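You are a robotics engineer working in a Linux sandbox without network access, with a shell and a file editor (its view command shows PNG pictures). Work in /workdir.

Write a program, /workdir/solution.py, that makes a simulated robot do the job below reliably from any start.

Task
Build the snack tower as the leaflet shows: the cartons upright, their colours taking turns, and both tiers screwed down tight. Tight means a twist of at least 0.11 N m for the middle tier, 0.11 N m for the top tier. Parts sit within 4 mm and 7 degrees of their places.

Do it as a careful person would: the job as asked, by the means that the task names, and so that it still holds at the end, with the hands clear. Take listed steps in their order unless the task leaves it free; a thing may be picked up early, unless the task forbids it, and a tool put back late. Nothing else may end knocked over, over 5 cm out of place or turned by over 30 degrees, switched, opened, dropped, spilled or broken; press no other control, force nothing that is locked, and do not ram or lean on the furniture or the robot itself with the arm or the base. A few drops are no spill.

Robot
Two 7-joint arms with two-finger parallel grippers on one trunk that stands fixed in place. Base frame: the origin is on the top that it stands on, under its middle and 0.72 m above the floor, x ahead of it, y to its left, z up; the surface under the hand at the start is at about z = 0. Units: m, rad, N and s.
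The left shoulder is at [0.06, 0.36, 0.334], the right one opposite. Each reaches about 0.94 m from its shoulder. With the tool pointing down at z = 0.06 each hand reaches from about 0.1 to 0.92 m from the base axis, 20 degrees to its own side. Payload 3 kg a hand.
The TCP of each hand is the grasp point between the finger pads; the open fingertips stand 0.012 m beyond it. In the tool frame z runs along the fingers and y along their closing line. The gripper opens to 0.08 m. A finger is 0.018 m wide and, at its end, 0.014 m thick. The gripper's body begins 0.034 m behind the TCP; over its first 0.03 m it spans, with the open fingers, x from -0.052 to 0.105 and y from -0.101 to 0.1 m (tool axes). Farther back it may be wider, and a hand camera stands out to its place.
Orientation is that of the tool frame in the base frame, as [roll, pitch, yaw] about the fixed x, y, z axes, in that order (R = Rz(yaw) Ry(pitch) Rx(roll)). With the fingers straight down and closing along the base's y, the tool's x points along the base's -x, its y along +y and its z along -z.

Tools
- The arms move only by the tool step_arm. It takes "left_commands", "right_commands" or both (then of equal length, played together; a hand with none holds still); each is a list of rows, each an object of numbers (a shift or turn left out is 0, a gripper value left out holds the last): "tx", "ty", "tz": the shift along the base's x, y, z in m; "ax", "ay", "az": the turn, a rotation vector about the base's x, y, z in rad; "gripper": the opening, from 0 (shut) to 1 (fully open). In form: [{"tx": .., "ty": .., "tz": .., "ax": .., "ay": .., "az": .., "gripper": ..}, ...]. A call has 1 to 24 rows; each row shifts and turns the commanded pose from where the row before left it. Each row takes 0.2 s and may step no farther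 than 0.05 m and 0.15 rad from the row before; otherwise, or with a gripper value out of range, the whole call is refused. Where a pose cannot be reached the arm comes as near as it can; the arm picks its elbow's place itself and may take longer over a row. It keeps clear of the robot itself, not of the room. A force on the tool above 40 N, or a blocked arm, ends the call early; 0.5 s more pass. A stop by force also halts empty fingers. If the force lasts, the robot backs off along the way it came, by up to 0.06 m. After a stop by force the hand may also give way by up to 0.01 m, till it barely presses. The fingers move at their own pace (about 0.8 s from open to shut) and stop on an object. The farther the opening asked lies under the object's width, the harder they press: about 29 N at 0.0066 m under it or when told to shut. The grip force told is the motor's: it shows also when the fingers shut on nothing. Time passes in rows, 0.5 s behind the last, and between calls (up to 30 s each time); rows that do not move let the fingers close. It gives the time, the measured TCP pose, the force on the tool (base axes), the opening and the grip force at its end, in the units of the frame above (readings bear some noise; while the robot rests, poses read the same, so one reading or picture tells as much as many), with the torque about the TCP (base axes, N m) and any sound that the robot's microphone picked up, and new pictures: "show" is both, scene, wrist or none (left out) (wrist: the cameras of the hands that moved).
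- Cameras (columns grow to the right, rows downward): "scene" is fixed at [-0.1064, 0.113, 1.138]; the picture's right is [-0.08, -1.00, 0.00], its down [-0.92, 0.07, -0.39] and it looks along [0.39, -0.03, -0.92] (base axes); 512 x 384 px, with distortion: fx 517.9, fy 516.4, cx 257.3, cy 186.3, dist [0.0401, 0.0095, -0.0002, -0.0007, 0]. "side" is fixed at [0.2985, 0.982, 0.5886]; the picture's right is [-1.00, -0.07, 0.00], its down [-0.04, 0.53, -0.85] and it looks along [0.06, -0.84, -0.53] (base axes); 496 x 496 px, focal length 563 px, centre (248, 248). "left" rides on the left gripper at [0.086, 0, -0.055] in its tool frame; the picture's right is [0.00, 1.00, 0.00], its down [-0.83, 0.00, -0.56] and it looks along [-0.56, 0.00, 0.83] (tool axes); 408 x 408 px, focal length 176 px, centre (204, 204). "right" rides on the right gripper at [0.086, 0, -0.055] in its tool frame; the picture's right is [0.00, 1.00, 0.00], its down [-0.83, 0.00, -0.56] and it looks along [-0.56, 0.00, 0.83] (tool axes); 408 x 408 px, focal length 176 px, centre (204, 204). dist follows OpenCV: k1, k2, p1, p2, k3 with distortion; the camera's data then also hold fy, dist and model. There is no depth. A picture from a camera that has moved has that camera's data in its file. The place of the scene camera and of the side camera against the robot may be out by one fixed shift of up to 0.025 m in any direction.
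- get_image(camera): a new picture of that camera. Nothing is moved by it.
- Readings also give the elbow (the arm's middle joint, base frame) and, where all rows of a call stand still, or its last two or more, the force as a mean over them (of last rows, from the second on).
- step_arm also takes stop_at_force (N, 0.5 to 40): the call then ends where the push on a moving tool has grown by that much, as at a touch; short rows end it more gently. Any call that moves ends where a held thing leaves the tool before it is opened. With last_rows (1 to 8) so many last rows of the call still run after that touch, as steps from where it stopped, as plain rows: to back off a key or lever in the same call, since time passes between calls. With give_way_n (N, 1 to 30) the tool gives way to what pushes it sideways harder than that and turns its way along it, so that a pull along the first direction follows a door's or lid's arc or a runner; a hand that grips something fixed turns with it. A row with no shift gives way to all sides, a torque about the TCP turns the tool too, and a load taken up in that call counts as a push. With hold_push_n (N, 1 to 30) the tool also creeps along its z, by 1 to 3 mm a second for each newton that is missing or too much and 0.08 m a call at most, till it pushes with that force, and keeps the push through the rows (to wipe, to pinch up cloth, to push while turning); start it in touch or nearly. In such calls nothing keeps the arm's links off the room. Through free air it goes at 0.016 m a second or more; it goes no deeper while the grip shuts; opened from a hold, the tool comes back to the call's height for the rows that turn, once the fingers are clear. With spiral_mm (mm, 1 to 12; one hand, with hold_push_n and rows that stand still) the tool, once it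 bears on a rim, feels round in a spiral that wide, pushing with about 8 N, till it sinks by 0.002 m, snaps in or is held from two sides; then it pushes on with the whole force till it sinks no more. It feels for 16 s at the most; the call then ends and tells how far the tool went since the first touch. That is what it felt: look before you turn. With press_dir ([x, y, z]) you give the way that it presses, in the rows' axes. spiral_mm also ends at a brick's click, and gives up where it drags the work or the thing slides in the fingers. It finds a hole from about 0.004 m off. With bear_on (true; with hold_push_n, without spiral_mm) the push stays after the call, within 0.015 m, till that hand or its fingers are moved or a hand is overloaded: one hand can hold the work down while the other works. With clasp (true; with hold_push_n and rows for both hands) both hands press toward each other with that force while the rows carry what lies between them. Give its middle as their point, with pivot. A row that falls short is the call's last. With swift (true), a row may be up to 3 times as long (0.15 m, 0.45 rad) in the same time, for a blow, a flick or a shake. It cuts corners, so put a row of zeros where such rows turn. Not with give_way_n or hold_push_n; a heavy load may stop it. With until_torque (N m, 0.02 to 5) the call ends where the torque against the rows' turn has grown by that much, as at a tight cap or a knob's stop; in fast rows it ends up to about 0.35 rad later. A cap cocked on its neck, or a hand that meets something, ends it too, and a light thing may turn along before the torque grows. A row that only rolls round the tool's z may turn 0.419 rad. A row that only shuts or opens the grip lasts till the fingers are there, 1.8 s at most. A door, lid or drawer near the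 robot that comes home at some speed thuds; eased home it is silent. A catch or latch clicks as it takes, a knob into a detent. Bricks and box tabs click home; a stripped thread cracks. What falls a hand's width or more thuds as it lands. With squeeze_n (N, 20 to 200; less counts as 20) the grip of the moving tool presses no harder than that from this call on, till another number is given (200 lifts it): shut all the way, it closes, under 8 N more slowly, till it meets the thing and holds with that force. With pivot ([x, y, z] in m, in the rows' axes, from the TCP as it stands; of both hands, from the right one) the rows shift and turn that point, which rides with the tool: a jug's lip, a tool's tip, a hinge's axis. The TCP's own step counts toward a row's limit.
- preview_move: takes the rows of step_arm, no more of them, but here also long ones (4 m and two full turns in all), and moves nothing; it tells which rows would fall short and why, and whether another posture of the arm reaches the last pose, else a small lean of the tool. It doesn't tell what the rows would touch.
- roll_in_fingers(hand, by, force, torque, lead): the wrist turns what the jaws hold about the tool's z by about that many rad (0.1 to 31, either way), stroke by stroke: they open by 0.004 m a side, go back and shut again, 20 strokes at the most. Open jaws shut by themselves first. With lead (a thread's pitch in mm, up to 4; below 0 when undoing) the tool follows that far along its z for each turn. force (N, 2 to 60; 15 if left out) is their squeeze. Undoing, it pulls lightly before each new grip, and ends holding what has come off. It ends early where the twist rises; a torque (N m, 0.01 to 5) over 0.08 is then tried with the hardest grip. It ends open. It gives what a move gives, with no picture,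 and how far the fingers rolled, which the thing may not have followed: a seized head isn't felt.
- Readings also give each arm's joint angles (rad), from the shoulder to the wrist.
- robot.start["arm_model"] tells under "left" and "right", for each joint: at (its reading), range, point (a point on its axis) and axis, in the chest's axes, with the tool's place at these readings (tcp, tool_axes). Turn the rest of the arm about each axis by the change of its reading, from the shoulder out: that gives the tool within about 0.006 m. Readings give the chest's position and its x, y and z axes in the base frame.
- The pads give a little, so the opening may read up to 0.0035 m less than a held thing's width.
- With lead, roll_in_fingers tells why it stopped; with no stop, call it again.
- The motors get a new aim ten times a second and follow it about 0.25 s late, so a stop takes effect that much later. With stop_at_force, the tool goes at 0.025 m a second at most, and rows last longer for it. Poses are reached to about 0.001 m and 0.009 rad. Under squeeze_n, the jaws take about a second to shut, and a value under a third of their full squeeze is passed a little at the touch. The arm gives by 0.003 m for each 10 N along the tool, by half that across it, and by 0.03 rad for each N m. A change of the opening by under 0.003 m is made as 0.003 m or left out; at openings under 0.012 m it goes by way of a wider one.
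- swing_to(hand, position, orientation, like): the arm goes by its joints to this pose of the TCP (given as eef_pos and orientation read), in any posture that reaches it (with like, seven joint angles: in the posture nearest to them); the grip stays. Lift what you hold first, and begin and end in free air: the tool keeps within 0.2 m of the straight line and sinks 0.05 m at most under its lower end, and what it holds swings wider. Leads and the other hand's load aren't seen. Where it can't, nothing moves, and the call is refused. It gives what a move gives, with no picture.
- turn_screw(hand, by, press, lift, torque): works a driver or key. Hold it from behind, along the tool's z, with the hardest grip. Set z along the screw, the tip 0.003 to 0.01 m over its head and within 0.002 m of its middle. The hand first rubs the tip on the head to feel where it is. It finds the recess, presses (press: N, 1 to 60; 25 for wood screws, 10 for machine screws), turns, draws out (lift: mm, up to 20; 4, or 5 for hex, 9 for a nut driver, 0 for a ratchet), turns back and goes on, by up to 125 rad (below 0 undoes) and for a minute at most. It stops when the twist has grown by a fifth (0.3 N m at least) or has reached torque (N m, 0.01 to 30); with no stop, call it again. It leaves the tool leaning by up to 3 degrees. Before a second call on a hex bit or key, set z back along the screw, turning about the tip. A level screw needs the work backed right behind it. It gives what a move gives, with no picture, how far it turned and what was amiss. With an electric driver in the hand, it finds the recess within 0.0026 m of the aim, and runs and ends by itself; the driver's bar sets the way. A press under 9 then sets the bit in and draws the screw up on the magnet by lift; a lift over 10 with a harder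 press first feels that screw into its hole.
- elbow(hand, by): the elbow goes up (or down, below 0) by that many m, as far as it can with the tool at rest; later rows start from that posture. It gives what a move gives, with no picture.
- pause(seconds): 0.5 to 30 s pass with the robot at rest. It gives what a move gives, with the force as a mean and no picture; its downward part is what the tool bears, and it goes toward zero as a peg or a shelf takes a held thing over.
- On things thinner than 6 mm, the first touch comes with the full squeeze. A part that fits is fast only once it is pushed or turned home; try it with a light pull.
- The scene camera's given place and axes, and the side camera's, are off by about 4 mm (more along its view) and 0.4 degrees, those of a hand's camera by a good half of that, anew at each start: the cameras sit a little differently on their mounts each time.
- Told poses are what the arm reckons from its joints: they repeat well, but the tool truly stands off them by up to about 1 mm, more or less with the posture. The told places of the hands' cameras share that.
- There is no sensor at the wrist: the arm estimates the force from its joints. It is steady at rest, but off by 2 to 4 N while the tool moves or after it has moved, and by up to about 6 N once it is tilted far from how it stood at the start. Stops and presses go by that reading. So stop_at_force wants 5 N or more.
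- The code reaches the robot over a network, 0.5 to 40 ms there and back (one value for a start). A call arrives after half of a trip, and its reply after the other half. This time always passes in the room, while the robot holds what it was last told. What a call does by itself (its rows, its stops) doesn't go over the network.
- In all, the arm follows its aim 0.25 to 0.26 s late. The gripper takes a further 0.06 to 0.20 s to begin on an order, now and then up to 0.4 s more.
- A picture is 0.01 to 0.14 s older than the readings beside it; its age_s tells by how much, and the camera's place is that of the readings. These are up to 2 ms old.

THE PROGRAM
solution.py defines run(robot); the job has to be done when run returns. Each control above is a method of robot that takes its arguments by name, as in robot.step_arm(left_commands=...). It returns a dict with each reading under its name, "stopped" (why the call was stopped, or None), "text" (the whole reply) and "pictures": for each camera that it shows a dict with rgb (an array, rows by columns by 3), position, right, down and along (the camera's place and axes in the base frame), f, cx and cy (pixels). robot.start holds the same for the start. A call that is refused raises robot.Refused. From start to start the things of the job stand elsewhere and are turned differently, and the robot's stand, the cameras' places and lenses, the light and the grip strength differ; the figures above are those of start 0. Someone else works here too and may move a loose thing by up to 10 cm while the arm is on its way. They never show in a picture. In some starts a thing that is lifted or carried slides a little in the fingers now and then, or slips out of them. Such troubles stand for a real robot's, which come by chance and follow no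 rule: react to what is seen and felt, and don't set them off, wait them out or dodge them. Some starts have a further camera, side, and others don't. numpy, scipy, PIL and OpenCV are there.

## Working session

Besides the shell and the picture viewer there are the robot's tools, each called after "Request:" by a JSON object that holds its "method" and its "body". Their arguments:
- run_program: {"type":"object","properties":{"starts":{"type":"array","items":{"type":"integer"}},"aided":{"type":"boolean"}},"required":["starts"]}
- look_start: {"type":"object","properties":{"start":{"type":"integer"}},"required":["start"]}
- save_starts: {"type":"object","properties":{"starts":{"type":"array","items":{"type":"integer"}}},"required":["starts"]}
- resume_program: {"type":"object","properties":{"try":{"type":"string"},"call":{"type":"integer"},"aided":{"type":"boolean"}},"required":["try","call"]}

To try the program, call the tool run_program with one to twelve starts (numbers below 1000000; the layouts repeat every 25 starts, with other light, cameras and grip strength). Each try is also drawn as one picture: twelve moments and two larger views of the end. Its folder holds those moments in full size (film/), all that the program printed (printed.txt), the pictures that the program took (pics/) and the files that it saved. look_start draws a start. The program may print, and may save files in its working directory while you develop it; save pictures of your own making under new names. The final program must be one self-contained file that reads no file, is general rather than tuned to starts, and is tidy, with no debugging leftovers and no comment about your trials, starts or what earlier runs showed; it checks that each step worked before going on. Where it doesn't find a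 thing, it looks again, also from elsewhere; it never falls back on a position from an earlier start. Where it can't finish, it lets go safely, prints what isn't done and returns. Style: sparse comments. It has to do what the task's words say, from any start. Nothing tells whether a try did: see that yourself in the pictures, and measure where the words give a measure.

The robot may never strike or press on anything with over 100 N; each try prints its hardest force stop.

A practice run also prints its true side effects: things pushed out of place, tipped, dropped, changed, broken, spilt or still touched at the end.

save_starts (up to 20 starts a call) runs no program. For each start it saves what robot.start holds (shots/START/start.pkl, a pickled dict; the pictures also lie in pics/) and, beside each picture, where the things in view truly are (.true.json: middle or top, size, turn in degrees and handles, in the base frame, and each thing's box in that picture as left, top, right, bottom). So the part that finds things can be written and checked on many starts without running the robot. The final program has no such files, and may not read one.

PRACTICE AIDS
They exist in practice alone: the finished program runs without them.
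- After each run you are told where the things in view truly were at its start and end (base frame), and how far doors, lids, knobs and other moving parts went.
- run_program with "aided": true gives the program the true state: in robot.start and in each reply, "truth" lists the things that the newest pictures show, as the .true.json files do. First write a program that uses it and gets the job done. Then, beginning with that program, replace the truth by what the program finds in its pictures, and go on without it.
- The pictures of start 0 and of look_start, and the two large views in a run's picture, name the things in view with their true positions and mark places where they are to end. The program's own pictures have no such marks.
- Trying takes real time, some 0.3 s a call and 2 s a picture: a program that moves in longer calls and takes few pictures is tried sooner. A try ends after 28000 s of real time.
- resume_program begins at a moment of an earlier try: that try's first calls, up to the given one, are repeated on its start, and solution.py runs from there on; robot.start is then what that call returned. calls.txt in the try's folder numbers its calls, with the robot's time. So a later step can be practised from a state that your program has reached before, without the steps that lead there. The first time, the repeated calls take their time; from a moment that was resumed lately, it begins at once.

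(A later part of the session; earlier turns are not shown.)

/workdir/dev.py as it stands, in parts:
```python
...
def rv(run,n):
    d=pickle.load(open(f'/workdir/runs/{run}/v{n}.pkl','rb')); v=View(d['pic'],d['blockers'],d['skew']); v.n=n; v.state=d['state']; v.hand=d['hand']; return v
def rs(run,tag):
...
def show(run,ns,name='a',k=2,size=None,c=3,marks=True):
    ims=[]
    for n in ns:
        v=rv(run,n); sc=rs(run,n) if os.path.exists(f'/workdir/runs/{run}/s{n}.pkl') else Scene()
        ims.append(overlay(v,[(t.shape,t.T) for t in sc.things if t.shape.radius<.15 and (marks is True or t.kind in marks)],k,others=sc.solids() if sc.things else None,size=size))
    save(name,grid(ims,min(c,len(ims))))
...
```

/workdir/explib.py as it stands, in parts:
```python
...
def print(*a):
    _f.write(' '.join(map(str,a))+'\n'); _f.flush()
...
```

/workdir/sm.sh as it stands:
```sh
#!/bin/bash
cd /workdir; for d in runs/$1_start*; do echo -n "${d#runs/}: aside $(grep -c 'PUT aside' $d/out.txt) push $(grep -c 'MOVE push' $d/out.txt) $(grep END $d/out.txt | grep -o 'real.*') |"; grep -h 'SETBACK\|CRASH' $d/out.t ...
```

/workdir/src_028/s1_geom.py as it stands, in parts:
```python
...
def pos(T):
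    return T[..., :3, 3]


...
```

Request:
{"method": "run_program", "body": {"starts": [53,54,61,65,66,71,75,76,55,56,57,59], "aided": true}}

```text
start 53: the program ran to its end; ended at 1909 s after 4176 calls; force stops 0; side effects: none; picture: runs/028_start53/film.png
truly, at the start (base frame, m): gold tower base middle [0.393, 0.059, 0.062], turned -171.0 degrees; red biscuit carton middle [0.467, 0.496, 0.052], turned -34.0 degrees; teal biscuit carton middle [0.421, 0.233, 0.052], turned 175.0 degrees; red biscuit carton middle [0.271, 0.278, 0.052], turned 119.0 degrees; teal biscuit carton middle [0.226, 0.503, 0.011], turned -137.0 degrees; red biscuit carton middle [0.329, 0.468, 0.052], turned -120.0 degrees; teal biscuit carton middle [0.384, 0.394, 0.052], turned -7.0 degrees; pink sweet carton middle [0.305, 0.339, 0.036], turned 118.0 degrees; yellow sweet carton middle [0.339, 0.296, 0.036], turned 83.0 degrees; pink sweet carton middle [0.253, 0.188, 0.009], turned 3.0 degrees; yellow sweet carton middle [0.382, 0.312, 0.036], turned 75.0 degrees; purple ribbon hoop middle [0.501, -0.373, 0.018], turned 53.0 degrees; orange lollipop middle [0.327, -0.281, 0.015], turned -3.0 degrees; orange lollipop middle [0.268, -0.357, 0.015], turned 8.0 degrees; orange lollipop middle [0.263, -0.276, 0.013], turned 133.0 degrees; middle tier middle [0.267, -0.154, 0.047], turned 174.0 degrees
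truly, at the end (base frame, m): gold tower base middle [0.392, 0.059, 0.062], turned -175.0 degrees; red biscuit carton middle [0.442, 0.094, 0.064], turned 125.0 degrees; teal biscuit carton middle [0.342, 0.024, 0.064], turned 124.0 degrees; red biscuit carton middle [0.337, 0.084, 0.064], turned 66.0 degrees; teal biscuit carton middle [0.448, 0.033, 0.064], turned -115.0 degrees; red biscuit carton middle [0.397, -0.001, 0.064], turned 5.0 degrees; teal biscuit carton middle [0.386, 0.12, 0.064], turned -175.0 degrees; pink sweet carton middle [0.43, 0.088, 0.146], turned 127.0 degrees; yellow sweet carton middle [0.364, 0.098, 0.146], turned -143.0 degrees; pink sweet carton middle [0.354, 0.03, 0.146], turned 127.0 degrees; yellow sweet carton middle [0.42, 0.02, 0.146], turned 37.0 degrees; purple ribbon hoop middle [0.388, 0.062, 0.043], turned -117.0 degrees; orange lollipop middle [0.397, 0.072, 0.232], turned 36.0 degrees; orange lollipop middle [0.218, -0.331, 0.007], turned 117.0 degrees; orange lollipop middle [0.404, 0.049, 0.232], turned -152.0 degrees; middle tier middle [0.392, 0.059, 0.151], turned 81.0 degrees
The work had to stop: RecursionError('maximum recursion depth exceeded')
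Not done: 1 x lollipop

start 54: the program ran to its end; ended at 291 s after 210 calls; force stops 0; side effects: none; picture: runs/028_start54/film.png
truly, at the start (base frame, m): gold tower base middle [0.372, 0.106, 0.062], turned 89.0 degrees; red biscuit carton middle [0.412, 0.52, 0.052], turned 116.0 degrees; teal biscuit carton middle [0.187, 0.42, 0.011], turned 84.0 degrees; red biscuit carton middle [0.5, 0.295, 0.037], turned -88.0 degrees; teal biscuit carton middle [0.308, 0.318, 0.052], turned -179.0 degrees; red biscuit carton middle [0.523, 0.507, 0.011], turned 108.0 degrees; teal biscuit carton middle [0.333, 0.519, 0.052], turned 67.0 degrees; pink sweet carton middle [0.304, 0.446, 0.036], turned -41.0 degrees; yellow sweet carton middle [0.273, 0.228, 0.009], turned 42.0 degrees; pink sweet carton middle [0.243, 0.518, 0.036], turned 9.0 degrees; yellow sweet carton middle [0.325, 0.228, 0.019], turned 105.0 degrees; purple ribbon hoop middle [0.484, -0.364, 0.019], turned 112.0 degrees; orange lollipop middle [0.28, -0.356, 0.015], turned -168.0 degrees; orange lollipop middle [0.342, -0.302, 0.015], turned -54.0 degrees; orange lollipop middle [0.395, -0.199, 0.015], turned 125.0 degrees; middle tier middle [0.255, -0.151, 0.046], turned -102.0 degrees
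truly, at the end (base frame, m): gold tower base middle [0.372, 0.106, 0.062], turned 89.0 degrees; red biscuit carton middle [0.402, 0.053, 0.064], turned -151.0 degrees; teal biscuit carton middle [0.187, 0.42, 0.011], turned 84.0 degrees; red biscuit carton middle [0.404, 0.158, 0.064], turned 149.0 degrees; teal biscuit carton middle [0.341, 0.052, 0.064], turned -30.0 degrees; red biscuit carton middle [0.31, 0.107, 0.064], turned 90.0 degrees; teal biscuit carton middle [0.433, 0.104, 0.064], turned -91.0 degrees; pink sweet carton middle [0.304, 0.446, 0.036], turned -41.0 degrees; yellow sweet carton middle [0.273, 0.228, 0.009], turned 42.0 degrees; pink sweet carton middle [0.243, 0.518, 0.036], turned 9.0 degrees; yellow sweet carton middle [0.325, 0.228, 0.019], turned 105.0 degrees; purple ribbon hoop middle [0.484, -0.364, 0.019], turned 112.0 degrees; orange lollipop middle [0.28, -0.356, 0.015], turned -168.0 degrees; orange lollipop middle [0.342, -0.302, 0.015], turned -54.0 degrees; orange lollipop middle [0.395, -0.199, 0.015], turned 125.0 degrees; middle tier middle [0.255, -0.151, 0.046], turned -102.0 degrees
Not done: 1 x teal carton, 1 x hoop, 1 x middle tier (screwed tight), 2 x pink carton, 2 x yellow carton, 1 x top tier (screwed tight), 3 x lollipop

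start 61: the program ran to its end; ended at 1185 s after 829 calls; force stops 0; side effects: none; picture: runs/028_start61/film.png
truly, at the start (base frame, m): gold tower base middle [0.342, -0.006, 0.062], turned -94.0 degrees; red biscuit carton middle [0.433, 0.13, 0.011], turned -37.0 degrees; teal biscuit carton middle [0.353, 0.442, 0.052], turned 110.0 degrees; red biscuit carton middle [0.47, 0.42, 0.052], turned -130.0 degrees; teal biscuit carton middle [0.187, 0.266, 0.011], turned -56.0 degrees; red biscuit carton middle [0.464, 0.353, 0.052], turned 94.0 degrees; teal biscuit carton middle [0.363, 0.242, 0.052], turned -95.0 degrees; pink sweet carton middle [0.213, 0.239, 0.024], turned 74.0 degrees; yellow sweet carton middle [0.303, 0.311, 0.036], turned 19.0 degrees; pink sweet carton middle [0.366, 0.342, 0.036], turned 156.0 degrees; yellow sweet carton middle [0.284, 0.446, 0.036], turned 96.0 degrees; purple ribbon hoop middle [0.475, -0.447, 0.017], turned -38.0 degrees; orange lollipop middle [0.313, -0.453, 0.015], turned 115.0 degrees; orange lollipop middle [0.29, -0.373, 0.015], turned 9.0 degrees; orange lollipop middle [0.225, -0.347, 0.012], turned 19.0 degrees; middle tier middle [0.278, -0.225, 0.047], turned 1.0 degrees
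truly, at the end (base frame, m): gold tower base middle [0.251, 0.032, 0.062], turned -96.0 degrees; red biscuit carton middle [0.276, -0.024, 0.064], turned -155.0 degrees; teal biscuit carton middle [0.214, -0.018, 0.064], turned -36.0 degrees; red biscuit carton middle [0.287, 0.08, 0.064], turned 144.0 degrees; teal biscuit carton middle [0.225, 0.088, 0.064], turned -156.0 degrees; red biscuit carton middle [0.191, 0.038, 0.064], turned 84.0 degrees; teal biscuit carton middle [0.311, 0.025, 0.064], turned -96.0 degrees; pink sweet carton middle [0.291, 0.005, 0.146], turned -124.0 degrees; yellow sweet carton middle [0.224, -0.008, 0.146], turned -34.0 degrees; pink sweet carton middle [0.212, 0.059, 0.146], turned -125.0 degrees; yellow sweet carton middle [0.278, 0.071, 0.146], turned 145.0 degrees; purple ribbon hoop middle [0.254, 0.026, 0.043], turned 26.0 degrees; orange lollipop middle [0.24, 0.042, 0.232], turned -144.0 degrees; orange lollipop middle [0.247, 0.02, 0.232], turned 177.0 degrees; orange lollipop middle [0.265, 0.036, 0.232], turned -144.0 degrees; middle tier middle [0.251, 0.032, 0.151], turned -169.0 degrees
The snack tower is built.

start 65: the program ran to its end; ended at 1131 s after 799 calls; force stops 0; side effects: none; picture: runs/028_start65/film.png
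truly, at the start (base frame, m): gold tower base middle [0.316, 0.092, 0.062], turned -10.0 degrees; red biscuit carton middle [0.422, 0.591, 0.011], turned 140.0 degrees; teal biscuit carton middle [0.25, 0.507, 0.052], turned 84.0 degrees; red biscuit carton middle [0.416, 0.315, 0.052], turned 14.0 degrees; teal biscuit carton middle [0.303, 0.369, 0.052], turned 173.0 degrees; red biscuit carton middle [0.48, 0.331, 0.011], turned -176.0 degrees; teal biscuit carton middle [0.314, 0.273, 0.052], turned -176.0 degrees; pink sweet carton middle [0.365, 0.461, 0.036], turned 57.0 degrees; yellow sweet carton middle [0.234, 0.39, 0.036], turned 157.0 degrees; pink sweet carton middle [0.445, 0.478, 0.036], turned 110.0 degrees; yellow sweet carton middle [0.447, 0.549, 0.033], turned -91.0 degrees; purple ribbon hoop middle [0.392, -0.323, 0.019], turned 105.0 degrees; orange lollipop middle [0.177, -0.362, 0.007], turned -28.0 degrees; orange lollipop middle [0.238, -0.268, 0.015], turned -8.0 degrees; orange lollipop middle [0.421, -0.177, 0.015], turned 16.0 degrees; middle tier middle [0.234, -0.125, 0.047], turned -178.0 degrees
truly, at the end (base frame, m): gold tower base middle [0.315, 0.092, 0.062], turned -14.0 degrees; red biscuit carton middle [0.374, 0.109, 0.064], turned 106.0 degrees; teal biscuit carton middle [0.359, 0.05, 0.064], turned 47.0 degrees; red biscuit carton middle [0.3, 0.032, 0.064], turned -14.0 degrees; teal biscuit carton middle [0.257, 0.076, 0.064], turned 106.0 degrees; red biscuit carton middle [0.271, 0.134, 0.064], turned 46.0 degrees; teal biscuit carton middle [0.33, 0.151, 0.064], turned 166.0 degrees; pink sweet carton middle [0.301, 0.137, 0.146], turned -163.0 degrees; yellow sweet carton middle [0.269, 0.078, 0.146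], turned 107.0 degrees; pink sweet carton middle [0.329, 0.047, 0.146], turned 17.0 degrees; yellow sweet carton middle [0.361, 0.107, 0.146], turned -73.0 degrees; purple ribbon hoop middle [0.311, 0.086, 0.043], turned -13.0 degrees; orange lollipop middle [0.301, 0.086, 0.232], turned 131.0 degrees; orange lollipop middle [0.317, 0.105, 0.232], turned -42.0 degrees; orange lollipop middle [0.326, 0.082, 0.232], turned -6.0 degrees; middle tier middle [0.315, 0.092, 0.151], turned 62.0 degrees
The snack tower is built.

start 66: the program ran to its end; ended at 1439 s after 1083 calls; force stops 0; side effects: none; picture: runs/028_start66/film.png
truly, at the start (base frame, m): gold tower base middle [0.317, 0.024, 0.062], turned -89.0 degrees; red biscuit carton middle [0.33, 0.355, 0.052], turned 161.0 degrees; teal biscuit carton middle [0.374, 0.23, 0.052], turned -48.0 degrees; red biscuit carton middle [0.464, 0.177, 0.052], turned 32.0 degrees; teal biscuit carton middle [0.389, 0.327, 0.052], turned 110.0 degrees; red biscuit carton middle [0.449, 0.236, 0.052], turned -148.0 degrees; teal biscuit carton middle [0.192, 0.212, 0.011], turned -126.0 degrees; pink sweet carton middle [0.319, 0.448, 0.036], turned -143.0 degrees; yellow sweet carton middle [0.209, 0.279, 0.009], turned 118.0 degrees; pink sweet carton middle [0.262, 0.422, 0.036], turned -135.0 degrees; yellow sweet carton middle [0.512, 0.344, 0.009], turned -117.0 degrees; purple ribbon hoop middle [0.435, -0.466, 0.019], turned -55.0 degrees; orange lollipop middle [0.219, -0.352, 0.012], turned 154.0 degrees; orange lollipop middle [0.242, -0.49, 0.007], turned 113.0 degrees; orange lollipop middle [0.227, -0.395, 0.012], turned 9.0 degrees; middle tier middle [0.27, -0.185,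 0.047], turned 98.0 degrees
truly, at the end (base frame, m): gold tower base middle [0.316, 0.024, 0.062], turned -90.0 degrees; red biscuit carton middle [0.255, 0.025, 0.064], turned 90.0 degrees; teal biscuit carton middle [0.287, -0.029, 0.064], turned -30.0 degrees; red biscuit carton middle [0.346, -0.029, 0.064], turned 29.0 degrees; teal biscuit carton middle [0.378, 0.023, 0.064], turned -90.0 degrees; red biscuit carton middle [0.347, 0.076, 0.064], turned 150.0 degrees; teal biscuit carton middle [0.287, 0.077, 0.064], turned 31.0 degrees; pink sweet carton middle [0.338, 0.066, 0.146], turned 152.0 degrees; yellow sweet carton middle [0.359, 0.001, 0.146], turned 62.0 degrees; pink sweet carton middle [0.294, -0.018, 0.146], turned 152.0 degrees; yellow sweet carton middle [0.274, 0.047, 0.146], turned -118.0 degrees; purple ribbon hoop middle [0.319, 0.017, 0.043], turned 32.0 degrees; orange lollipop middle [0.33, 0.023, 0.232], turned -55.0 degrees; orange lollipop middle [0.307, 0.034, 0.232], turned -134.0 degrees; orange lollipop middle [0.309, 0.012, 0.232], turned 151.0 degrees; middle tier middle [0.316, 0.024, 0.151], turned 17.0 degrees
The snack tower is built.

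start 71: the program ran to its end; ended at 2327 s after 1214 calls; force stops 72, the hardest at 97 N; side effects: none; picture: runs/028_start71/film.png
truly, at the start (base frame, m): gold tower base middle [0.307, 0.07, 0.062], turned 88.0 degrees; red biscuit carton middle [0.417, 0.488, 0.052], turned -95.0 degrees; teal biscuit carton middle [0.198, 0.34, 0.017], turned -154.0 degrees; red biscuit carton middle [0.306, 0.564, 0.011], turned 1.0 degrees; teal biscuit carton middle [0.254, 0.377, 0.052], turned -106.0 degrees; red biscuit carton middle [0.145, 0.454, 0.024], turned -1.0 degrees; teal biscuit carton middle [0.326, 0.289, 0.052], turned 8.0 degrees; pink sweet carton middle [0.269, 0.441, 0.036], turned 101.0 degrees; yellow sweet carton middle [0.226, 0.252, 0.036], turned 82.0 degrees; pink sweet carton middle [0.339, 0.431, 0.036], turned -158.0 degrees; yellow sweet carton middle [0.3, 0.22, 0.036], turned 110.0 degrees; purple ribbon hoop middle [0.473, -0.371, 0.019], turned 127.0 degrees; orange lollipop middle [0.316, -0.37, 0.015], turned -173.0 degrees; orange lollipop middle [0.171, -0.398, 0.007], turned -11.0 degrees; orange lollipop middle [0.304, -0.281, 0.017], turned 9.0 degrees; middle tier middle [0.277, -0.186, 0.047], turned -174.0 degrees
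truly, at the end (base frame, m): gold tower base middle [0.307, 0.07, 0.062], turned 83.0 degrees; red biscuit carton middle [0.332, 0.014, 0.064], turned -156.0 degrees; teal biscuit carton middle [0.271, 0.022, 0.064], turned -37.0 degrees; red biscuit carton middle [0.343, 0.119, 0.064], turned 143.0 degrees; teal biscuit carton middle [0.283, 0.126, 0.064], turned 24.0 degrees; red biscuit carton middle [0.247, 0.076, 0.064], turned 84.0 degrees; teal biscuit carton middle [0.368, 0.063, 0.064], turned -96.0 degrees; pink sweet carton middle [0.347, 0.042, 0.146], turned 55.0 degrees; yellow sweet carton middle [0.335, 0.11, 0.146], turned -35.0 degrees; pink sweet carton middle [0.269, 0.098, 0.146], turned 55.0 degrees; yellow sweet carton middle [0.28, 0.031, 0.146], turned -35.0 degrees; purple ribbon hoop middle [0.314, 0.076, 0.043], turned 145.0 degrees; orange lollipop middle [0.322, 0.07, 0.232], turned -31.0 degrees; orange lollipop middle [0.301, 0.084, 0.232], turned -91.0 degrees; orange lollipop middle [0.299, 0.061, 0.232], turned 18.0 degrees; middle tier middle [0.307, 0.07, 0.151], turned -170.0 degrees
The snack tower is built.

start 75: the program ran to its end; ended at 842 s after 621 calls; force stops 0; side effects: none; picture: runs/028_start75/film.png
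truly, at the start (base frame, m): gold tower base middle [0.325, 0.135, 0.062], turned -92.0 degrees; red biscuit carton middle [0.438, 0.47, 0.052], turned -13.0 degrees; teal biscuit carton middle [0.176, 0.532, 0.024], turned 14.0 degrees; red biscuit carton middle [0.416, 0.393, 0.052], turned 110.0 degrees; teal biscuit carton middle [0.32, 0.357, 0.052], turned 26.0 degrees; red biscuit carton middle [0.539, 0.446, 0.024], turned 106.0 degrees; teal biscuit carton middle [0.427, 0.31, 0.052], turned 38.0 degrees; pink sweet carton middle [0.324, 0.506, 0.036], turned 44.0 degrees; yellow sweet carton middle [0.263, 0.287, 0.036], turned 89.0 degrees; pink sweet carton middle [0.409, 0.531, 0.036], turned -10.0 degrees; yellow sweet carton middle [0.307, 0.423, 0.036], turned -148.0 degrees; purple ribbon hoop middle [0.464, -0.385, 0.019], turned -162.0 degrees; orange lollipop middle [0.199, -0.289, 0.007], turned -26.0 degrees; orange lollipop middle [0.44, -0.25, 0.015], turned -167.0 degrees; orange lollipop middle [0.326, -0.369, 0.012], turned -172.0 degrees; middle tier middle [0.309, -0.08, 0.047], turned -94.0 degrees
truly, at the end (base frame, m): gold tower base middle [0.326, 0.135, 0.062], turned -93.0 degrees; red biscuit carton middle [0.352, 0.08, 0.064], turned -154.0 degrees; teal biscuit carton middle [0.299, 0.19, 0.064], turned -153.0 degrees; red biscuit carton middle [0.36, 0.185, 0.064], turned 147.0 degrees; teal biscuit carton middle [0.292, 0.083, 0.064], turned -32.0 degrees; red biscuit carton middle [0.265, 0.139, 0.064], turned -93.0 degrees; teal biscuit carton middle [0.386, 0.132, 0.064], turned -94.0 degrees; pink sweet carton middle [0.286, 0.16, 0.146], turned -121.0 degrees; yellow sweet carton middle [0.351, 0.176, 0.146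], turned 149.0 degrees; pink sweet carton middle [0.367, 0.111, 0.146], turned -122.0 degrees; yellow sweet carton middle [0.301, 0.094, 0.146], turned 149.0 degrees; purple ribbon hoop middle [0.328, 0.143, 0.043], turned 146.0 degrees; orange lollipop middle [0.338, 0.14, 0.232], turned -130.0 degrees; orange lollipop middle [0.313, 0.141, 0.232], turned -135.0 degrees; orange lollipop middle [0.324, 0.121, 0.232], turned -155.0 degrees; middle tier middle [0.326, 0.135, 0.151], turned 14.0 degrees
The snack tower is built.

start 76: the program ran to its end; ended at 953 s after 705 calls; force stops 0; side effects: none; picture: runs/028_start76/film.png
truly, at the start (base frame, m): gold tower base middle [0.332, -0.095, 0.062], turned 9.0 degrees; red biscuit carton middle [0.254, 0.3, 0.052], turned -119.0 degrees; teal biscuit carton middle [0.247, 0.153, 0.052], turned 37.0 degrees; red biscuit carton middle [0.441, 0.064, 0.052], turned 22.0 degrees; teal biscuit carton middle [0.168, 0.07, 0.024], turned -176.0 degrees; red biscuit carton middle [0.495, 0.406, 0.024], turned -106.0 degrees; teal biscuit carton middle [0.315, 0.093, 0.052], turned 84.0 degrees; pink sweet carton middle [0.465, 0.281, 0.036], turned -15.0 degrees; yellow sweet carton middle [0.291, 0.204, 0.036], turned 18.0 degrees; pink sweet carton middle [0.24, 0.361, 0.028], turned -165.0 degrees; yellow sweet carton middle [0.408, 0.235, 0.036], turned 75.0 degrees; purple ribbon hoop middle [0.529, -0.506, 0.019], turned -101.0 degrees; orange lollipop middle [0.226, -0.497, 0.012], turned 105.0 degrees; orange lollipop middle [0.315, -0.49, 0.015], turned 5.0 degrees; orange lollipop middle [0.226, -0.556, 0.007], turned 15.0 degrees; middle tier middle [0.344, -0.333, 0.047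], turned -97.0 degrees
truly, at the end (base frame, m): gold tower base middle [0.332, -0.095, 0.062], turned 8.0 degrees; red biscuit carton middle [0.388, -0.119, 0.064], turned -112.0 degrees; teal biscuit carton middle [0.275, -0.072, 0.064], turned -112.0 degrees; red biscuit carton middle [0.323, -0.035, 0.064], turned -171.0 degrees; teal biscuit carton middle [0.34, -0.156, 0.064], turned 8.0 degrees; red biscuit carton middle [0.283, -0.133, 0.064], turned 128.0 degrees; teal biscuit carton middle [0.38, -0.059, 0.064], turned 128.0 degrees; pink sweet carton middle [0.297, -0.061, 0.146], turned 44.0 degrees; yellow sweet carton middle [0.297, -0.128, 0.146], turned 135.0 degrees; pink sweet carton middle [0.365, -0.13, 0.146], turned -136.0 degrees; yellow sweet carton middle [0.366, -0.062, 0.146], turned -46.0 degrees; purple ribbon hoop middle [0.33, -0.089, 0.043], turned -172.0 degrees; orange lollipop middle [0.334, -0.08, 0.232], turned -173.0 degrees; orange lollipop middle [0.32, -0.099, 0.232], turned 115.0 degrees; orange lollipop middle [0.343, -0.106, 0.232], turned -140.0 degrees; middle tier middle [0.332, -0.095, 0.151], turned -1.0 degrees
The snack tower is built.

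start 55: the program ran to its end; ended at 1117 s after 807 calls; force stops 0; side effects: none; picture: runs/028_start55/film.png
truly, at the start (base frame, m): gold tower base middle [0.254, 0.001, 0.062], turned 97.0 degrees; red biscuit carton middle [0.436, 0.445, 0.052], turned 179.0 degrees; teal biscuit carton middle [0.411, 0.225, 0.052], turned -44.0 degrees; red biscuit carton middle [0.502, 0.228, 0.039], turned -103.0 degrees; teal biscuit carton middle [0.416, 0.314, 0.052], turned -72.0 degrees; red biscuit carton middle [0.257, 0.188, 0.052], turned -98.0 degrees; teal biscuit carton middle [0.332, 0.336, 0.052], turned 101.0 degrees; pink sweet carton middle [0.209, 0.404, 0.009], turned -72.0 degrees; yellow sweet carton middle [0.281, 0.352, 0.036], turned 115.0 degrees; pink sweet carton middle [0.317, 0.421, 0.036], turned -144.0 degrees; yellow sweet carton middle [0.318, 0.172, 0.036], turned -122.0 degrees; purple ribbon hoop middle [0.459, -0.448, 0.019], turned -148.0 degrees; orange lollipop middle [0.245, -0.418, 0.012], turned 120.0 degrees; orange lollipop middle [0.301, -0.295, 0.015], turned -86.0 degrees; orange lollipop middle [0.229, -0.355, 0.007], turned -3.0 degrees; middle tier middle [0.34, -0.218, 0.047], turned -91.0 degrees
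truly, at the end (base frame, m): gold tower base middle [0.255, 0.001, 0.062], turned 96.0 degrees; red biscuit carton middle [0.29, -0.048, 0.064], turned -143.0 degrees; teal biscuit carton middle [0.23, -0.055, 0.064], turned 154.0 degrees; red biscuit carton middle [0.195, -0.006, 0.064], turned 96.0 degrees; teal biscuit carton middle [0.314, 0.008, 0.064], turned -84.0 degrees; red biscuit carton middle [0.28, 0.058, 0.064], turned -24.0 degrees; teal biscuit carton middle [0.218, 0.051, 0.064], turned -144.0 degrees; pink sweet carton middle [0.211, 0.019, 0.146], turned 68.0 degrees; yellow sweet carton middle [0.237, -0.044, 0.146], turned -21.0 degrees; pink sweet carton middle [0.299, -0.016, 0.146], turned -112.0 degrees; yellow sweet carton middle [0.272, 0.046, 0.146], turned 159.0 degrees; purple ribbon hoop middle [0.245, 0.002, 0.043], turned -85.0 degrees; orange lollipop middle [0.266, -0.004, 0.232], turned -131.0 degrees; orange lollipop middle [0.25, 0.013, 0.232], turned -71.0 degrees; orange lollipop middle [0.244, -0.009, 0.232], turned 75.0 degrees; middle tier middle [0.255, 0.001, 0.151], turned -157.0 degrees
The snack tower is built.

start 56: the program ran to its end; ended at 1151 s after 3261 calls; force stops 0; side effects: none; picture: runs/028_start56/film.png
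truly, at the start (base frame, m): gold tower base middle [0.316, -0.083, 0.062], turned -180.0 degrees; red biscuit carton middle [0.446, 0.149, 0.052], turned -111.0 degrees; teal biscuit carton middle [0.226, 0.401, 0.011], turned -138.0 degrees; red biscuit carton middle [0.31, 0.287, 0.052], turned -149.0 degrees; teal biscuit carton middle [0.179, 0.092, 0.024], turned 5.0 degrees; red biscuit carton middle [0.394, 0.207, 0.052], turned -113.0 degrees; teal biscuit carton middle [0.379, 0.118, 0.052], turned -89.0 degrees; pink sweet carton middle [0.329, 0.203, 0.036], turned 175.0 degrees; yellow sweet carton middle [0.217, 0.231, 0.009], turned 55.0 degrees; pink sweet carton middle [0.379, 0.036, 0.009], turned -127.0 degrees; yellow sweet carton middle [0.213, 0.281, 0.009], turned 83.0 degrees; purple ribbon hoop middle [0.489, -0.56, 0.017], turned -146.0 degrees; orange lollipop middle [0.323, -0.481, 0.015], turned 3.0 degrees; orange lollipop middle [0.172, -0.445, 0.013], turned 169.0 degrees; orange lollipop middle [0.346, -0.623, 0.007], turned 162.0 degrees; middle tier middle [0.243, -0.314, 0.047], turned 94.0 degrees
truly, at the end (base frame, m): gold tower base middle [0.316, -0.083, 0.062], turned -180.0 degrees; red biscuit carton middle [0.264, -0.053, 0.064], turned -120.0 degrees; teal biscuit carton middle [0.37, -0.113, 0.064], turned -120.0 degrees; red biscuit carton middle [0.316, -0.145, 0.064], turned 0.0 degrees; teal biscuit carton middle [0.316, -0.022, 0.064], turned -179.0 degrees; red biscuit carton middle [0.368, -0.052, 0.064], turned 121.0 degrees; teal biscuit carton middle [0.264, -0.114, 0.064], turned -60.0 degrees; pink sweet carton middle [0.329, 0.203, 0.036], turned 175.0 degrees; yellow sweet carton middle [0.217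, 0.231, 0.009], turned 55.0 degrees; pink sweet carton middle [0.379, 0.036, 0.009], turned -127.0 degrees; yellow sweet carton middle [0.213, 0.281, 0.009], turned 83.0 degrees; purple ribbon hoop middle [0.312, -0.081, 0.043], turned -116.0 degrees; orange lollipop middle [0.323, -0.481, 0.015], turned 3.0 degrees; orange lollipop middle [0.172, -0.445, 0.013], turned 169.0 degrees; orange lollipop middle [0.346, -0.623, 0.007], turned 162.0 degrees; middle tier middle [0.243, -0.314, 0.047], turned 94.0 degrees
The work had to stop: RecursionError('maximum recursion depth exceeded')
Not done: 1 x middle tier (screwed tight), 2 x pink carton, 2 x yellow carton, 1 x top tier (screwed tight), 3 x lollipop

start 57: the program ran to its end; ended at 946 s after 693 calls; force stops 0; side effects: none; picture: runs/028_start57/film.png
truly, at the start (base frame, m): gold tower base middle [0.296, -0.083, 0.062], turned 72.0 degrees; red biscuit carton middle [0.414, 0.234, 0.052], turned -85.0 degrees; teal biscuit carton middle [0.286, 0.422, 0.024], turned -92.0 degrees; red biscuit carton middle [0.372, 0.299, 0.052], turned -9.0 degrees; teal biscuit carton middle [0.413, 0.149, 0.052], turned 79.0 degrees; red biscuit carton middle [0.504, 0.194, 0.034], turned -90.0 degrees; teal biscuit carton middle [0.17, 0.202, 0.02], turned -66.0 degrees; pink sweet carton middle [0.31, 0.262, 0.036], turned -145.0 degrees; yellow sweet carton middle [0.449, 0.3, 0.036], turned 147.0 degrees; pink sweet carton middle [0.206, 0.262, 0.009], turned -70.0 degrees; yellow sweet carton middle [0.317, 0.093, 0.036], turned 86.0 degrees; purple ribbon hoop middle [0.481, -0.547, 0.019], turned 83.0 degrees; orange lollipop middle [0.159, -0.518, 0.007], turned 30.0 degrees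; orange lollipop middle [0.234, -0.454, 0.007], turned 16.0 degrees; orange lollipop middle [0.325, -0.529, 0.046], turned -78.0 degrees; middle tier middle [0.34, -0.32, 0.047], turned -87.0 degrees
truly, at the end (base frame, m): gold tower base middle [0.296, -0.083, 0.062], turned 71.0 degrees; red biscuit carton middle [0.25, -0.122, 0.064], turned -48.0 degrees; teal biscuit carton middle [0.238, -0.063, 0.064], turned -109.0 degrees; red biscuit carton middle [0.353, -0.103, 0.064], turned -109.0 degrees; teal biscuit carton middle [0.342, -0.043, 0.064], turned -49.0 degrees; red biscuit carton middle [0.283, -0.023, 0.064], turned -169.0 degrees; teal biscuit carton middle [0.307, -0.142, 0.064], turned -169.0 degrees; pink sweet carton middle [0.312, -0.038, 0.146], turned -18.0 degrees; yellow sweet carton middle [0.251, -0.068, 0.146], turned -109.0 degrees; pink sweet carton middle [0.281, -0.128, 0.146], turned 162.0 degrees; yellow sweet carton middle [0.342, -0.098, 0.146], turned 71.0 degrees; purple ribbon hoop middle [0.295, -0.074, 0.043], turned -172.0 degrees; orange lollipop middle [0.283, -0.077, 0.232], turned -92.0 degrees; orange lollipop middle [0.3, -0.099, 0.232], turned 9.0 degrees; orange lollipop middle [0.304, -0.074, 0.232], turned -143.0 degrees; middle tier middle [0.296, -0.083, 0.151], turned -64.0 degrees
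The snack tower is built.

start 59: the program ran to its end; ended at 634 s after 356 calls; force stops 0; side effects: none; picture: runs/028_start59/film.png
truly, at the start (base frame, m): gold tower base middle [0.358, 0.01, 0.062], turned -90.0 degrees; red biscuit carton middle [0.466, 0.393, 0.052], turned -129.0 degrees; teal biscuit carton middle [0.191, 0.273, 0.011], turned 126.0 degrees; red biscuit carton middle [0.399, 0.12, 0.028], turned -11.0 degrees; teal biscuit carton middle [0.297, 0.338, 0.052], turned 174.0 degrees; red biscuit carton middle [0.211, 0.098, 0.024], turned -115.0 degrees; teal biscuit carton middle [0.502, 0.169, 0.049], turned 172.0 degrees; pink sweet carton middle [0.286, 0.445, 0.036], turned 28.0 degrees; yellow sweet carton middle [0.434, 0.498, 0.009], turned 163.0 degrees; pink sweet carton middle [0.208, 0.236, 0.019], turned -130.0 degrees; yellow sweet carton middle [0.441, 0.226, 0.036], turned 42.0 degrees; purple ribbon hoop middle [0.519, -0.438, 0.019], turned 69.0 degrees; orange lollipop middle [0.302, -0.402, 0.012], turned 159.0 degrees; orange lollipop middle [0.41, -0.299, 0.015], turned 85.0 degrees; orange lollipop middle [0.312, -0.469, 0.01], turned -120.0 degrees; middle tier middle [0.376, -0.184, 0.047], turned 98.0 degrees
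truly, at the end (base frame, m): gold tower base middle [0.358, 0.01, 0.062], turned -90.0 degrees; red biscuit carton middle [0.389, -0.042, 0.064], turned 30.0 degrees; teal biscuit carton middle [0.052, 0.221, 0.011], turned 140.0 degrees; red biscuit carton middle [0.388, 0.064, 0.064], turned -30.0 degrees; teal biscuit carton middle [0.419, 0.01, 0.064], turned 90.0 degrees; red biscuit carton middle [0.298, 0.01, 0.064], turned -90.0 degrees; teal biscuit carton middle [0.327, 0.063, 0.064], turned 30.0 degrees; pink sweet carton middle [0.286, 0.445, 0.036], turned 28.0 degrees; yellow sweet carton middle [0.434, 0.498, 0.009], turned 163.0 degrees; pink sweet carton middle [0.208, 0.236, 0.019], turned -130.0 degrees; yellow sweet carton middle [0.441, 0.226, 0.036], turned 42.0 degrees; purple ribbon hoop middle [0.519, -0.438, 0.019], turned 69.0 degrees; orange lollipop middle [0.302, -0.402, 0.012], turned 159.0 degrees; orange lollipop middle [0.41, -0.299, 0.015], turned 85.0 degrees; orange lollipop middle [0.312, -0.469, 0.01], turned -120.0 degrees; middle tier middle [0.376, -0.184, 0.047], turned 98.0 degrees
Not done: 1 x teal carton, 1 x hoop, 1 x middle tier (screwed tight), 2 x pink carton, 2 x yellow carton, 1 x top tier (screwed tight), 3 x lollipop
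```

```bash
cd /workdir
./sm.sh 028; grep -v 'left: \[\]' ma0.txt | grep left: | cut -c1-200
```

```text
028_start53: aside 2 push 0 real 3721 cpu 74 | 1 the grasp missed 1 the stick did not go in 5 things are not where they were 1 raceback (most recent call last): 
028_start54: aside 2 push 0 real 598 cpu 56 |
028_start55: aside 8 push 0 real 1968 cpu 78 | 3 it did not go in 1 stopped (left hand): the held th 1 stopped (right hand): the held t 1 the stick did not go in 14 things are not where they were 
028_start56: aside 2 push 0 real 1981 cpu 55 | 2 a swing fell short 1 stopped (left hand): the held th 2 stopped (right hand): the held t 1 things are not where they were 1 raceback (most recent call last): 
028_start57: aside 3 push 0 real 1831 cpu 70 | 3 it did not go in 1 it hangs otherwise than thought 4 things are not where they were 
028_start59: aside 4 push 6 real 1151 cpu 205 | 1 a swing fell short 2 no free way 4 things are not where they were 
028_start61: aside 5 push 0 real 2034 cpu 82 | 3 it did not go in 3 the stick did not go in 5 things are not where they were 
028_start65: aside 7 push 2 real 1908 cpu 82 | 3 things are not where they were 
028_start66: aside 7 push 0 real 2662 cpu 137 | 10 it did not go in 1 the grasp missed 2 the stick did not go in 3 things are not where they were 
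028_start71: aside 9 push 0 real 4468 cpu 872 | 2 no room for the fingers 1 stopped (left hand): the arm was 72 stopped (left hand): the force o 5 the fingers met something 8 things are not where they were 
028_start75: aside 4 push 0 real 1520 cpu 49 | 1 things are not where they were 
028_start76: aside 4 push 0 real 1755 cpu 72 | 9 it did not go in 7 things are not where they were 
11 0 left: [hoop, middle, top, pink, pink, yellow, yellow, lollipop, lollipop, lollipop, teal] turned [0, 0] calls 94 setbacks 0 aside 0 push 0 [] 140s
22 0 left: [hoop, middle, top, red, pink, pink, yellow, yellow, lollipop, lollipop, lollipop] turned [0, 0] calls 196 setbacks 2 aside 0 push 0 [HIT red, ] 125s
24 0 left: [hoop, middle, top, red, pink, pink, yellow, yellow, lollipop, lollipop, lollipop] turned [0, 0] calls 176 setbacks 0 aside 1 push 0 [HIT red, ] 131s
23 0 left: [lollipop] turned [19, 19] calls 502 setbacks 216 aside 204 push 0 [HIT holder, HIT lollipop, HIT pink, HIT yellow, HIT teal, HIT leaflet, HIT red, HIT hoop] 407s
```

```bash
cd /workdir && n=$(grep -n 'STOP.*\(force o\|arm was\)' runs/028_start71/out.txt | head -1 | cut -d: -f1); sed -n "$((n-26)),$((n+22))p" runs/028_start71/out.txt | cut -c1-190
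```

```text
   200 286.6 swin l dq 0.04 e(-0.3 -0.2 0.4) q[-0.2 -0.3 -0.1  2.8 -0.1  1.1 -0. ] z171.3 w57.2 
   201 287.7 step l n1 g44.0 e(0.0 0.0 -0.1|0.0 0.0 0.0) F[-1.1, 2.0, 1.5] Tz 0.19 z171.2 w44.3 
  look v72 0.1s pink q0.56 d(0.7 4.9 -0.6|0.1 -0.3 -0.5) err(-0.0 -0.4 -0.7) tilt 0.5/0;
   203 289.0 swin l dq 0.05 e(0.3 -0.4 0.3) q[-0.2  0.  -0.1  2.9 -0.1  0.8 -0.1] z81.2 w44.3 
  look v73 0.1s pink q0.71 d(0.1 -0.3 0.2|-0.1 0.1 0.5) err(0.1 -0.6 -0.5) tilt 0.4/0;
   205 292.3 step l n13 by(-14.8 -2.4 -26.1|0.0 -0.4 0.5) e(0.3 -0.6 -0.3|0.2 -0.4 0.1) F[0.8, 3.2, 3.0] Tz 0.27 z54.8 w44.3 
   206 293.4 step l n1 g0.0 e(0.0 0.0 -0.1|0.0 0.0 0.0) F[0.8, 3.2, 3.0] Tz 0.27 z54.7 w37.4 
   207 294.5 step l n3 by(0.0 0.0 26.0|0.0 0.0 0.0) e(-0.6 0.7 0.1|-0.0 -0.0 -0.0) F[-0.6, 1.4, 0.4] Tz -0.22 z80.8 w37.4 
   208 295.8 swin l dq 0.01 e(-0.4 -0.4 0.0) q[-0.2 -0.3 -0.2  2.8 -0.1  1.2 -0. ] z171.5 w37.4 
  look v74 0.1s hold q0.78 (-0.4 -0.1 -0.0|0.3 1.0 0.2) err(0.7 -0.1 -1.1) tilt 3.9/3;
 PUT aside pink[0.271 0.441 0.152] lean 4 -> [0.46  0.533 0.028] lean 0 left cost 0.4 w38 tilt 29 [0.1s]
   210 297.7 swin l dq 0.02 e(0.5 0.3 0.8) q[-0.1  0.  -0.1  2.5 -0.7  0.8 -0.8] z164.4 w37.4 
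  look v75 0.1s hold q0.76 (-0.1 -0.1 -0.1|0.2 0.9 0.2) err(-0.4 -1.3 -1.1) tilt 0.9/1;
   212 298.9 swin l dq 0.02 e(0.4 -0.4 0.5) q[-0.1  0.3 -0.2  2.5 -0.8  0.7 -0.6] z74.7 w37.4 
  look v76 0.1s hold q0.75 (-0.1 -0.1 -0.1|0.4 0.7 -0.1) err(0.4 -1.9 -0.5) tilt 0.0/0;
   214 300.3 step l n4 by(-0.4 0.0 -21.8|-0.0 -0.0 -0.4) e(-0.0 0.4 -0.4|0.0 0.0 -0.1) F[-0.5, 1.1, 0.7] Tz 0.09 z52.5 w37.4 
   215 301.6 step l n4 by(0.0 -0.4 -4.6|-0.0 -0.0 0.1) e(-0.7 -0.3 -0.4|-0.0 0.1 -0.0) F[-0.7, 1.7, 0.4] Tz 0.16 z47.5 w37.4 
  look v77 0.1s hold q0.75 (0.0 -0.1 -0.1|0.3 0.5 -0.1) err(-0.4 -1.4 -0.5) tilt 0.2/0;
   217 302.6 step l n1 g47.0 e(0.0 0.0 0.1|0.0 -0.1 -0.1) F[-0.9, 1.7, 0.5] Tz 0.16 z47.6 w47.2 
   218 303.8 step l n3 by(7.1 -12.8 26.2|0.0 0.0 0.0) e(0.9 -0.3 0.7|0.0 0.0 0.0) F[-2.0, 2.4, -2.1] Tz -0.09 z74.5 w47.2 
   219 304.9 swin l dq 0.02 e(-0.4 0.3 0.6) q[-0.1  0.1 -0.1  2.5 -0.7  0.9 -0.8] z164.0 w47.2 
  look v78 0.1s pink q0.79 d(-0.5 0.1 0.5|0.3 -0.2 -0.3) err(-0.5 -0.8 0.5) tilt 0.4/0;
MOVE aside red[0.145 0.455 0.023] lean 90 -> [0.28  0.373 0.032] lean 90 left cost 9.0 w22 tilt 50/50 [1.6s] real 570
   221 308.1 swin l dq 0.03 e(-0.2 -0.5 -0.1) q[-0.3 -0.1 -0.   2.8 -0.3  1.3 -0.1] z140.4 w47.2 
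   222 309.1 step l n1 g38.0 e(0.3 0.1 0.0|0.0 0.0 0.0) F[-0.6, 2.2, 2.4] Tz 0.14 z140.4 w39.2 
  look v79 0.1s red q0.84 d(0.0 -0.3 0.7|-0.8 0.0 0.0) err(-0.2 0.3 0.1) tilt 89.9/90;
   224 310.4 swin l dq 0.14 e(3.2 2.4 35.8) q[-0.3  0.1 -0.   2.8 -0.3  1.1 -0.1] z87.3 w39.2 STOP eft hand): the force on the tool passed its limit at 40 N (t
SETBACK stopped (left hand): the force on the tool passed its limit at 40 N (the readings are from after the stop); the commanded pose is now the measured one
MOVE aside red[0.145 0.454 0.024] lean 90 -> [0.28  0.373 0.032] lean 90 left cost 9.9 w22 tilt 50/50 [2.1s] real 579
   225 313.5 swin l dq 0.10 e(0.5 -0.3 -0.1) q[-0.3 -0.1 -0.   2.8 -0.2  1.3 -0.1] z141.1 w39.2 
   226 314.2 step l n1 g38.0 e(0.1 0.1 -0.1|-0.0 0.2 -0.1) F[-1.6, 1.9, 0.5] Tz 0.01 z141.0 w39.2 
  look v80 0.1s red q0.86 d(-0.2 -0.0 -0.3|0.0 -0.0 0.1) err(-0.4 0.3 -0.2) tilt 89.9/90;
   228 315.5 swin l dq 0.13 e(2.8 3.4 35.0) q[-0.3  0.1 -0.1  2.8 -0.3  1.1 -0.1] z85.8 w39.2 STOP eft hand): the force on the tool passed its limit at 40 N (t
SETBACK stopped (left hand): the force on the tool passed its limit at 40 N (the readings are from after the stop); the commanded pose is now the measured one
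MOVE aside red[0.145 0.454 0.024] lean 90 -> [0.28  0.373 0.032] lean 90 left cost 10.9 w22 tilt 50/50 [2.3s] real 590
   229 318.9 swin l dq 0.09 e(0.1 -0.7 -0.3) q[-0.3 -0.1 -0.   2.8 -0.2  1.3 -0.1] z140.3 w39.2 
   230 319.7 step l n1 g38.0 e(0.1 0.1 -0.1|-0.0 0.2 -0.0) F[-2.0, 1.6, 1.9] Tz 0.05 z140.2 w39.2 
  look v81 0.1s red q0.85 d(-1.5 0.7 3.2|2.1 3.9 0.3) err(-2.0 0.9 3.0) tilt 86.0/90;
   232 321.0 swin l dq 0.12 e(3.9 1.4 31.9) q[-0.3  0.1 -0.1  2.8 -0.3  1.1 -0.1] z86.0 w39.2 STOP eft hand): the force on the tool passed its limit at 40 N (t
SETBACK stopped (left hand): the force on the tool passed its limit at 40 N (the readings are from after the stop); the commanded pose is now the measured one
MOVE aside red[0.143 0.455 0.027] lean 86 -> [0.28  0.373 0.032] lean 90 left cost 12.1 w22 tilt 54/50 [9.3s] real 612
   233 331.3 swin l dq 0.02 e(0.0 0.0 -0.3) q[-0.3 -0.1 -0.   2.8 -0.3  1.3 -0.1] z146.1 w39.2 
   234 332.1 step l n1 g38.0 e(0.2 -0.2 0.1|-0.0 0.2 -0.1) F[-1.6, 2.1, 1.2] Tz 0.24 z146.2 w39.2 
  look v82 0.1s red q0.83 d(1.4 -1.4 0.4|-3.5 -5.2 -0.1) err(-0.6 -0.5 3.4) tilt 91.1/90;
   236 333.4 swin l dq 0.12 e(3.1 1.4 31.6) q[-0.3  0.1 -0.   2.8 -0.3  1.2 -0.1] z88.6 w39.2 STOP eft hand): the force on the tool passed its limit at 44 N (t
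SETBACK stopped (left hand): the force on the tool passed its limit at 44 N (the readings are from after the stop); the commanded pose is now the measured one
MOVE aside red[0.144 0.454 0.027] lean 91 -> [0.28  0.373 0.032] lean 90 left cost 12.7 w22 tilt 49/50 [8.3s] real 638
   237 343.0 swin l dq 0.00 e(0.0 -0.1 0.5) q[-0.4 -0.2  0.   2.8 -0.2  1.3 -0.2] z152.6 w39.2 
   238 343.7 step l n1 g38.0 e(0.1 -0.1 -0.1|0.0 0.2 -0.1) F[-0.9, 1.1, 1.8] Tz -0.03 z152.5 w39.2 
```

```bash
cd /workdir && export OMP_NUM_THREADS=1 && grep -o 'limit at [0-9]* N' runs/028_start71/out.txt | cut -d' ' -f3 | tr '\n' ' '; grep 'limit at [6-9]' runs/028_start71/out.txt | cut -c1-140|head -5; n=$(grep -n 'limit at' runs/028_start71/out.txt | tail -1 | cut -d: -f1); sed -n "$((n+1)),$((n+9))p" runs/028_start71/out.txt | cut -c1-170; python - <<'E'
from dev import *
sc=rs('028_start71',79); v=rv('028_start71',79)
print([(t.kind,pos(t.T).round(3).tolist()) for t in sc.things if not t.seated and t.T[1,3]>.1])
print([(t['name'],t['centre']) for t in v.state['truth'] if t['centre'][1]>.2])
import json
L=open('runs/028_start71/calls.txt').read().split('\n'); print([l[:330] for l in L if l.startswith('224')])
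show('028_start71',[79,80],k=2,size=600)
E
```

```text
40 40 40 40 40 40 44 44 40 40 40 40 40 40 40 40 40 40 40 40 40 40 40 40 40 40 40 40 75 75 40 40 40 40 40 40 40 40 40 40 40 40 40 40 40 40 40 40 43 43 40 40 40 40 40 40 40 40 40 40 40 40 97 97 40 40 40 40 40 40 40 40 40 40 40 40 40 40 40 40 40 40 40 40 40 40 40 40 40 40 40 40 40 40 40 40 40 40 40 40 40 40 40 40 40 40 68 68 40 40 40 40 40 40 40 40 40 40 40 40 40 40 40 40 40 40 40 40 40 40 40 40 66 66 40 40 40 40 40 40 40 40 40 40    280 471.6 swin l dq 0.11 e(3.4 2.3 32.4) q[-0.2  0.2 -0.1  2.7 -0.2  1.2 -0.1] z89.0 w39.2 STOP eft hand): the force on the tool passed i
SETBACK stopped (left hand): the force on the tool passed its limit at 75 N (the readings are from after the stop); the commanded pose is no
   346 687.0 swin l dq 0.11 e(3.7 3.1 30.8) q[-0.4  0.2  0.1  2.7 -0.3  1.2 -0.1] z87.4 w27.4 STOP eft hand): the force on the tool passed i
SETBACK stopped (left hand): the force on the tool passed its limit at 97 N (the readings are from after the stop); the commanded pose is no
   423 984.3 swin l dq 0.11 e(3.0 1.4 31.4) q[-0.3  0.2 -0.1  2.7 -0.3  1.2 -0.1] z88.5 w38.2 STOP eft hand): the force on the tool passed i
MOVE aside red[0.144 0.454 0.024] lean 90 -> [0.28  0.373 0.032] lean 90 left cost 72.0 w22 tilt 50/50 [11.1s] real 2622
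   486 1253.9 swin l dq 0.08 e(0.4 0.1 0.1) q[-0.3 -0.1 -0.   2.8 -0.3  1.3 -0.1] z141.5 w38.2 
  look v153 0.1s red q0.85 d(-0.8 0.3 3.1|1.0 2.7 0.1) err(-1.3 0.5 3.0) tilt 87.5/90;
   488 1255.2 swin l dq 0.01 e(0.0 -0.2 0.4) q[-0.4  0.2  0.   2.8 -0.3  1.  -0. ] z55.1 w38.2 
  look v154 0.1s red q0.84 d(-0.6 0.4 0.2|1.1 1.7 -0.1) err(-1.9 0.8 3.3) tilt 85.9/90;
   490 1259.2 step l n17 by(-31.3 -0.3 -26.1|-0.0 -0.2 -0.2) e(-0.2 0.1 -0.7|-0.1 -0.3 -0.1) F[-1.2, 2.4, 2.3] Tz 0.16 z28.3 w38.2 
   491 1260.6 step l n1 g0.0 e(-0.2 -0.1 -0.1|-0.0 0.1 -0.1) F[-1.2, 2.7, 2.9] Tz 0.19 z28.2 w21.2 
   492 1261.7 step l n3 by(0.0 0.0 26.0|0.0 0.0 0.0) e(-0.1 -0.1 0.0|0.0 0.0 0.0) F[-0.7, 1.2, 0.9] Tz -0.03 z54.2 w21.2 
   493 1262.9 swin l dq 0.01 e(0.2 -0.6 -0.3) q[-0.3 -0.1  0.   2.8 -0.2  1.3 -0.1] z139.2 w21.2 
[('carton board', [0.324, 0.358, 0.0]), ('leaflet', [0.467, 0.175, 0.004]), ('red', [0.145, 0.454, 0.024]), ('pink', [0.339, 0.431, 0.036]), ('pink', [0.46, 0.533, 0.028]), ('yellow', [0.299, 0.219, 0.036]), ('side table', [0.382, 0.653, -0.0])]
[('teal biscuit carton', [0.252, 0.379, 0.052]), ('red biscuit carton', [0.145, 0.454, 0.024]), ('pink sweet carton', [0.46, 0.534, 0.028]), ('pink sweet carton', [0.339, 0.431, 0.036]), ('yellow sweet carton', [0.3, 0.22, 0.036])]
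['224 310.4 s swing_to']
```

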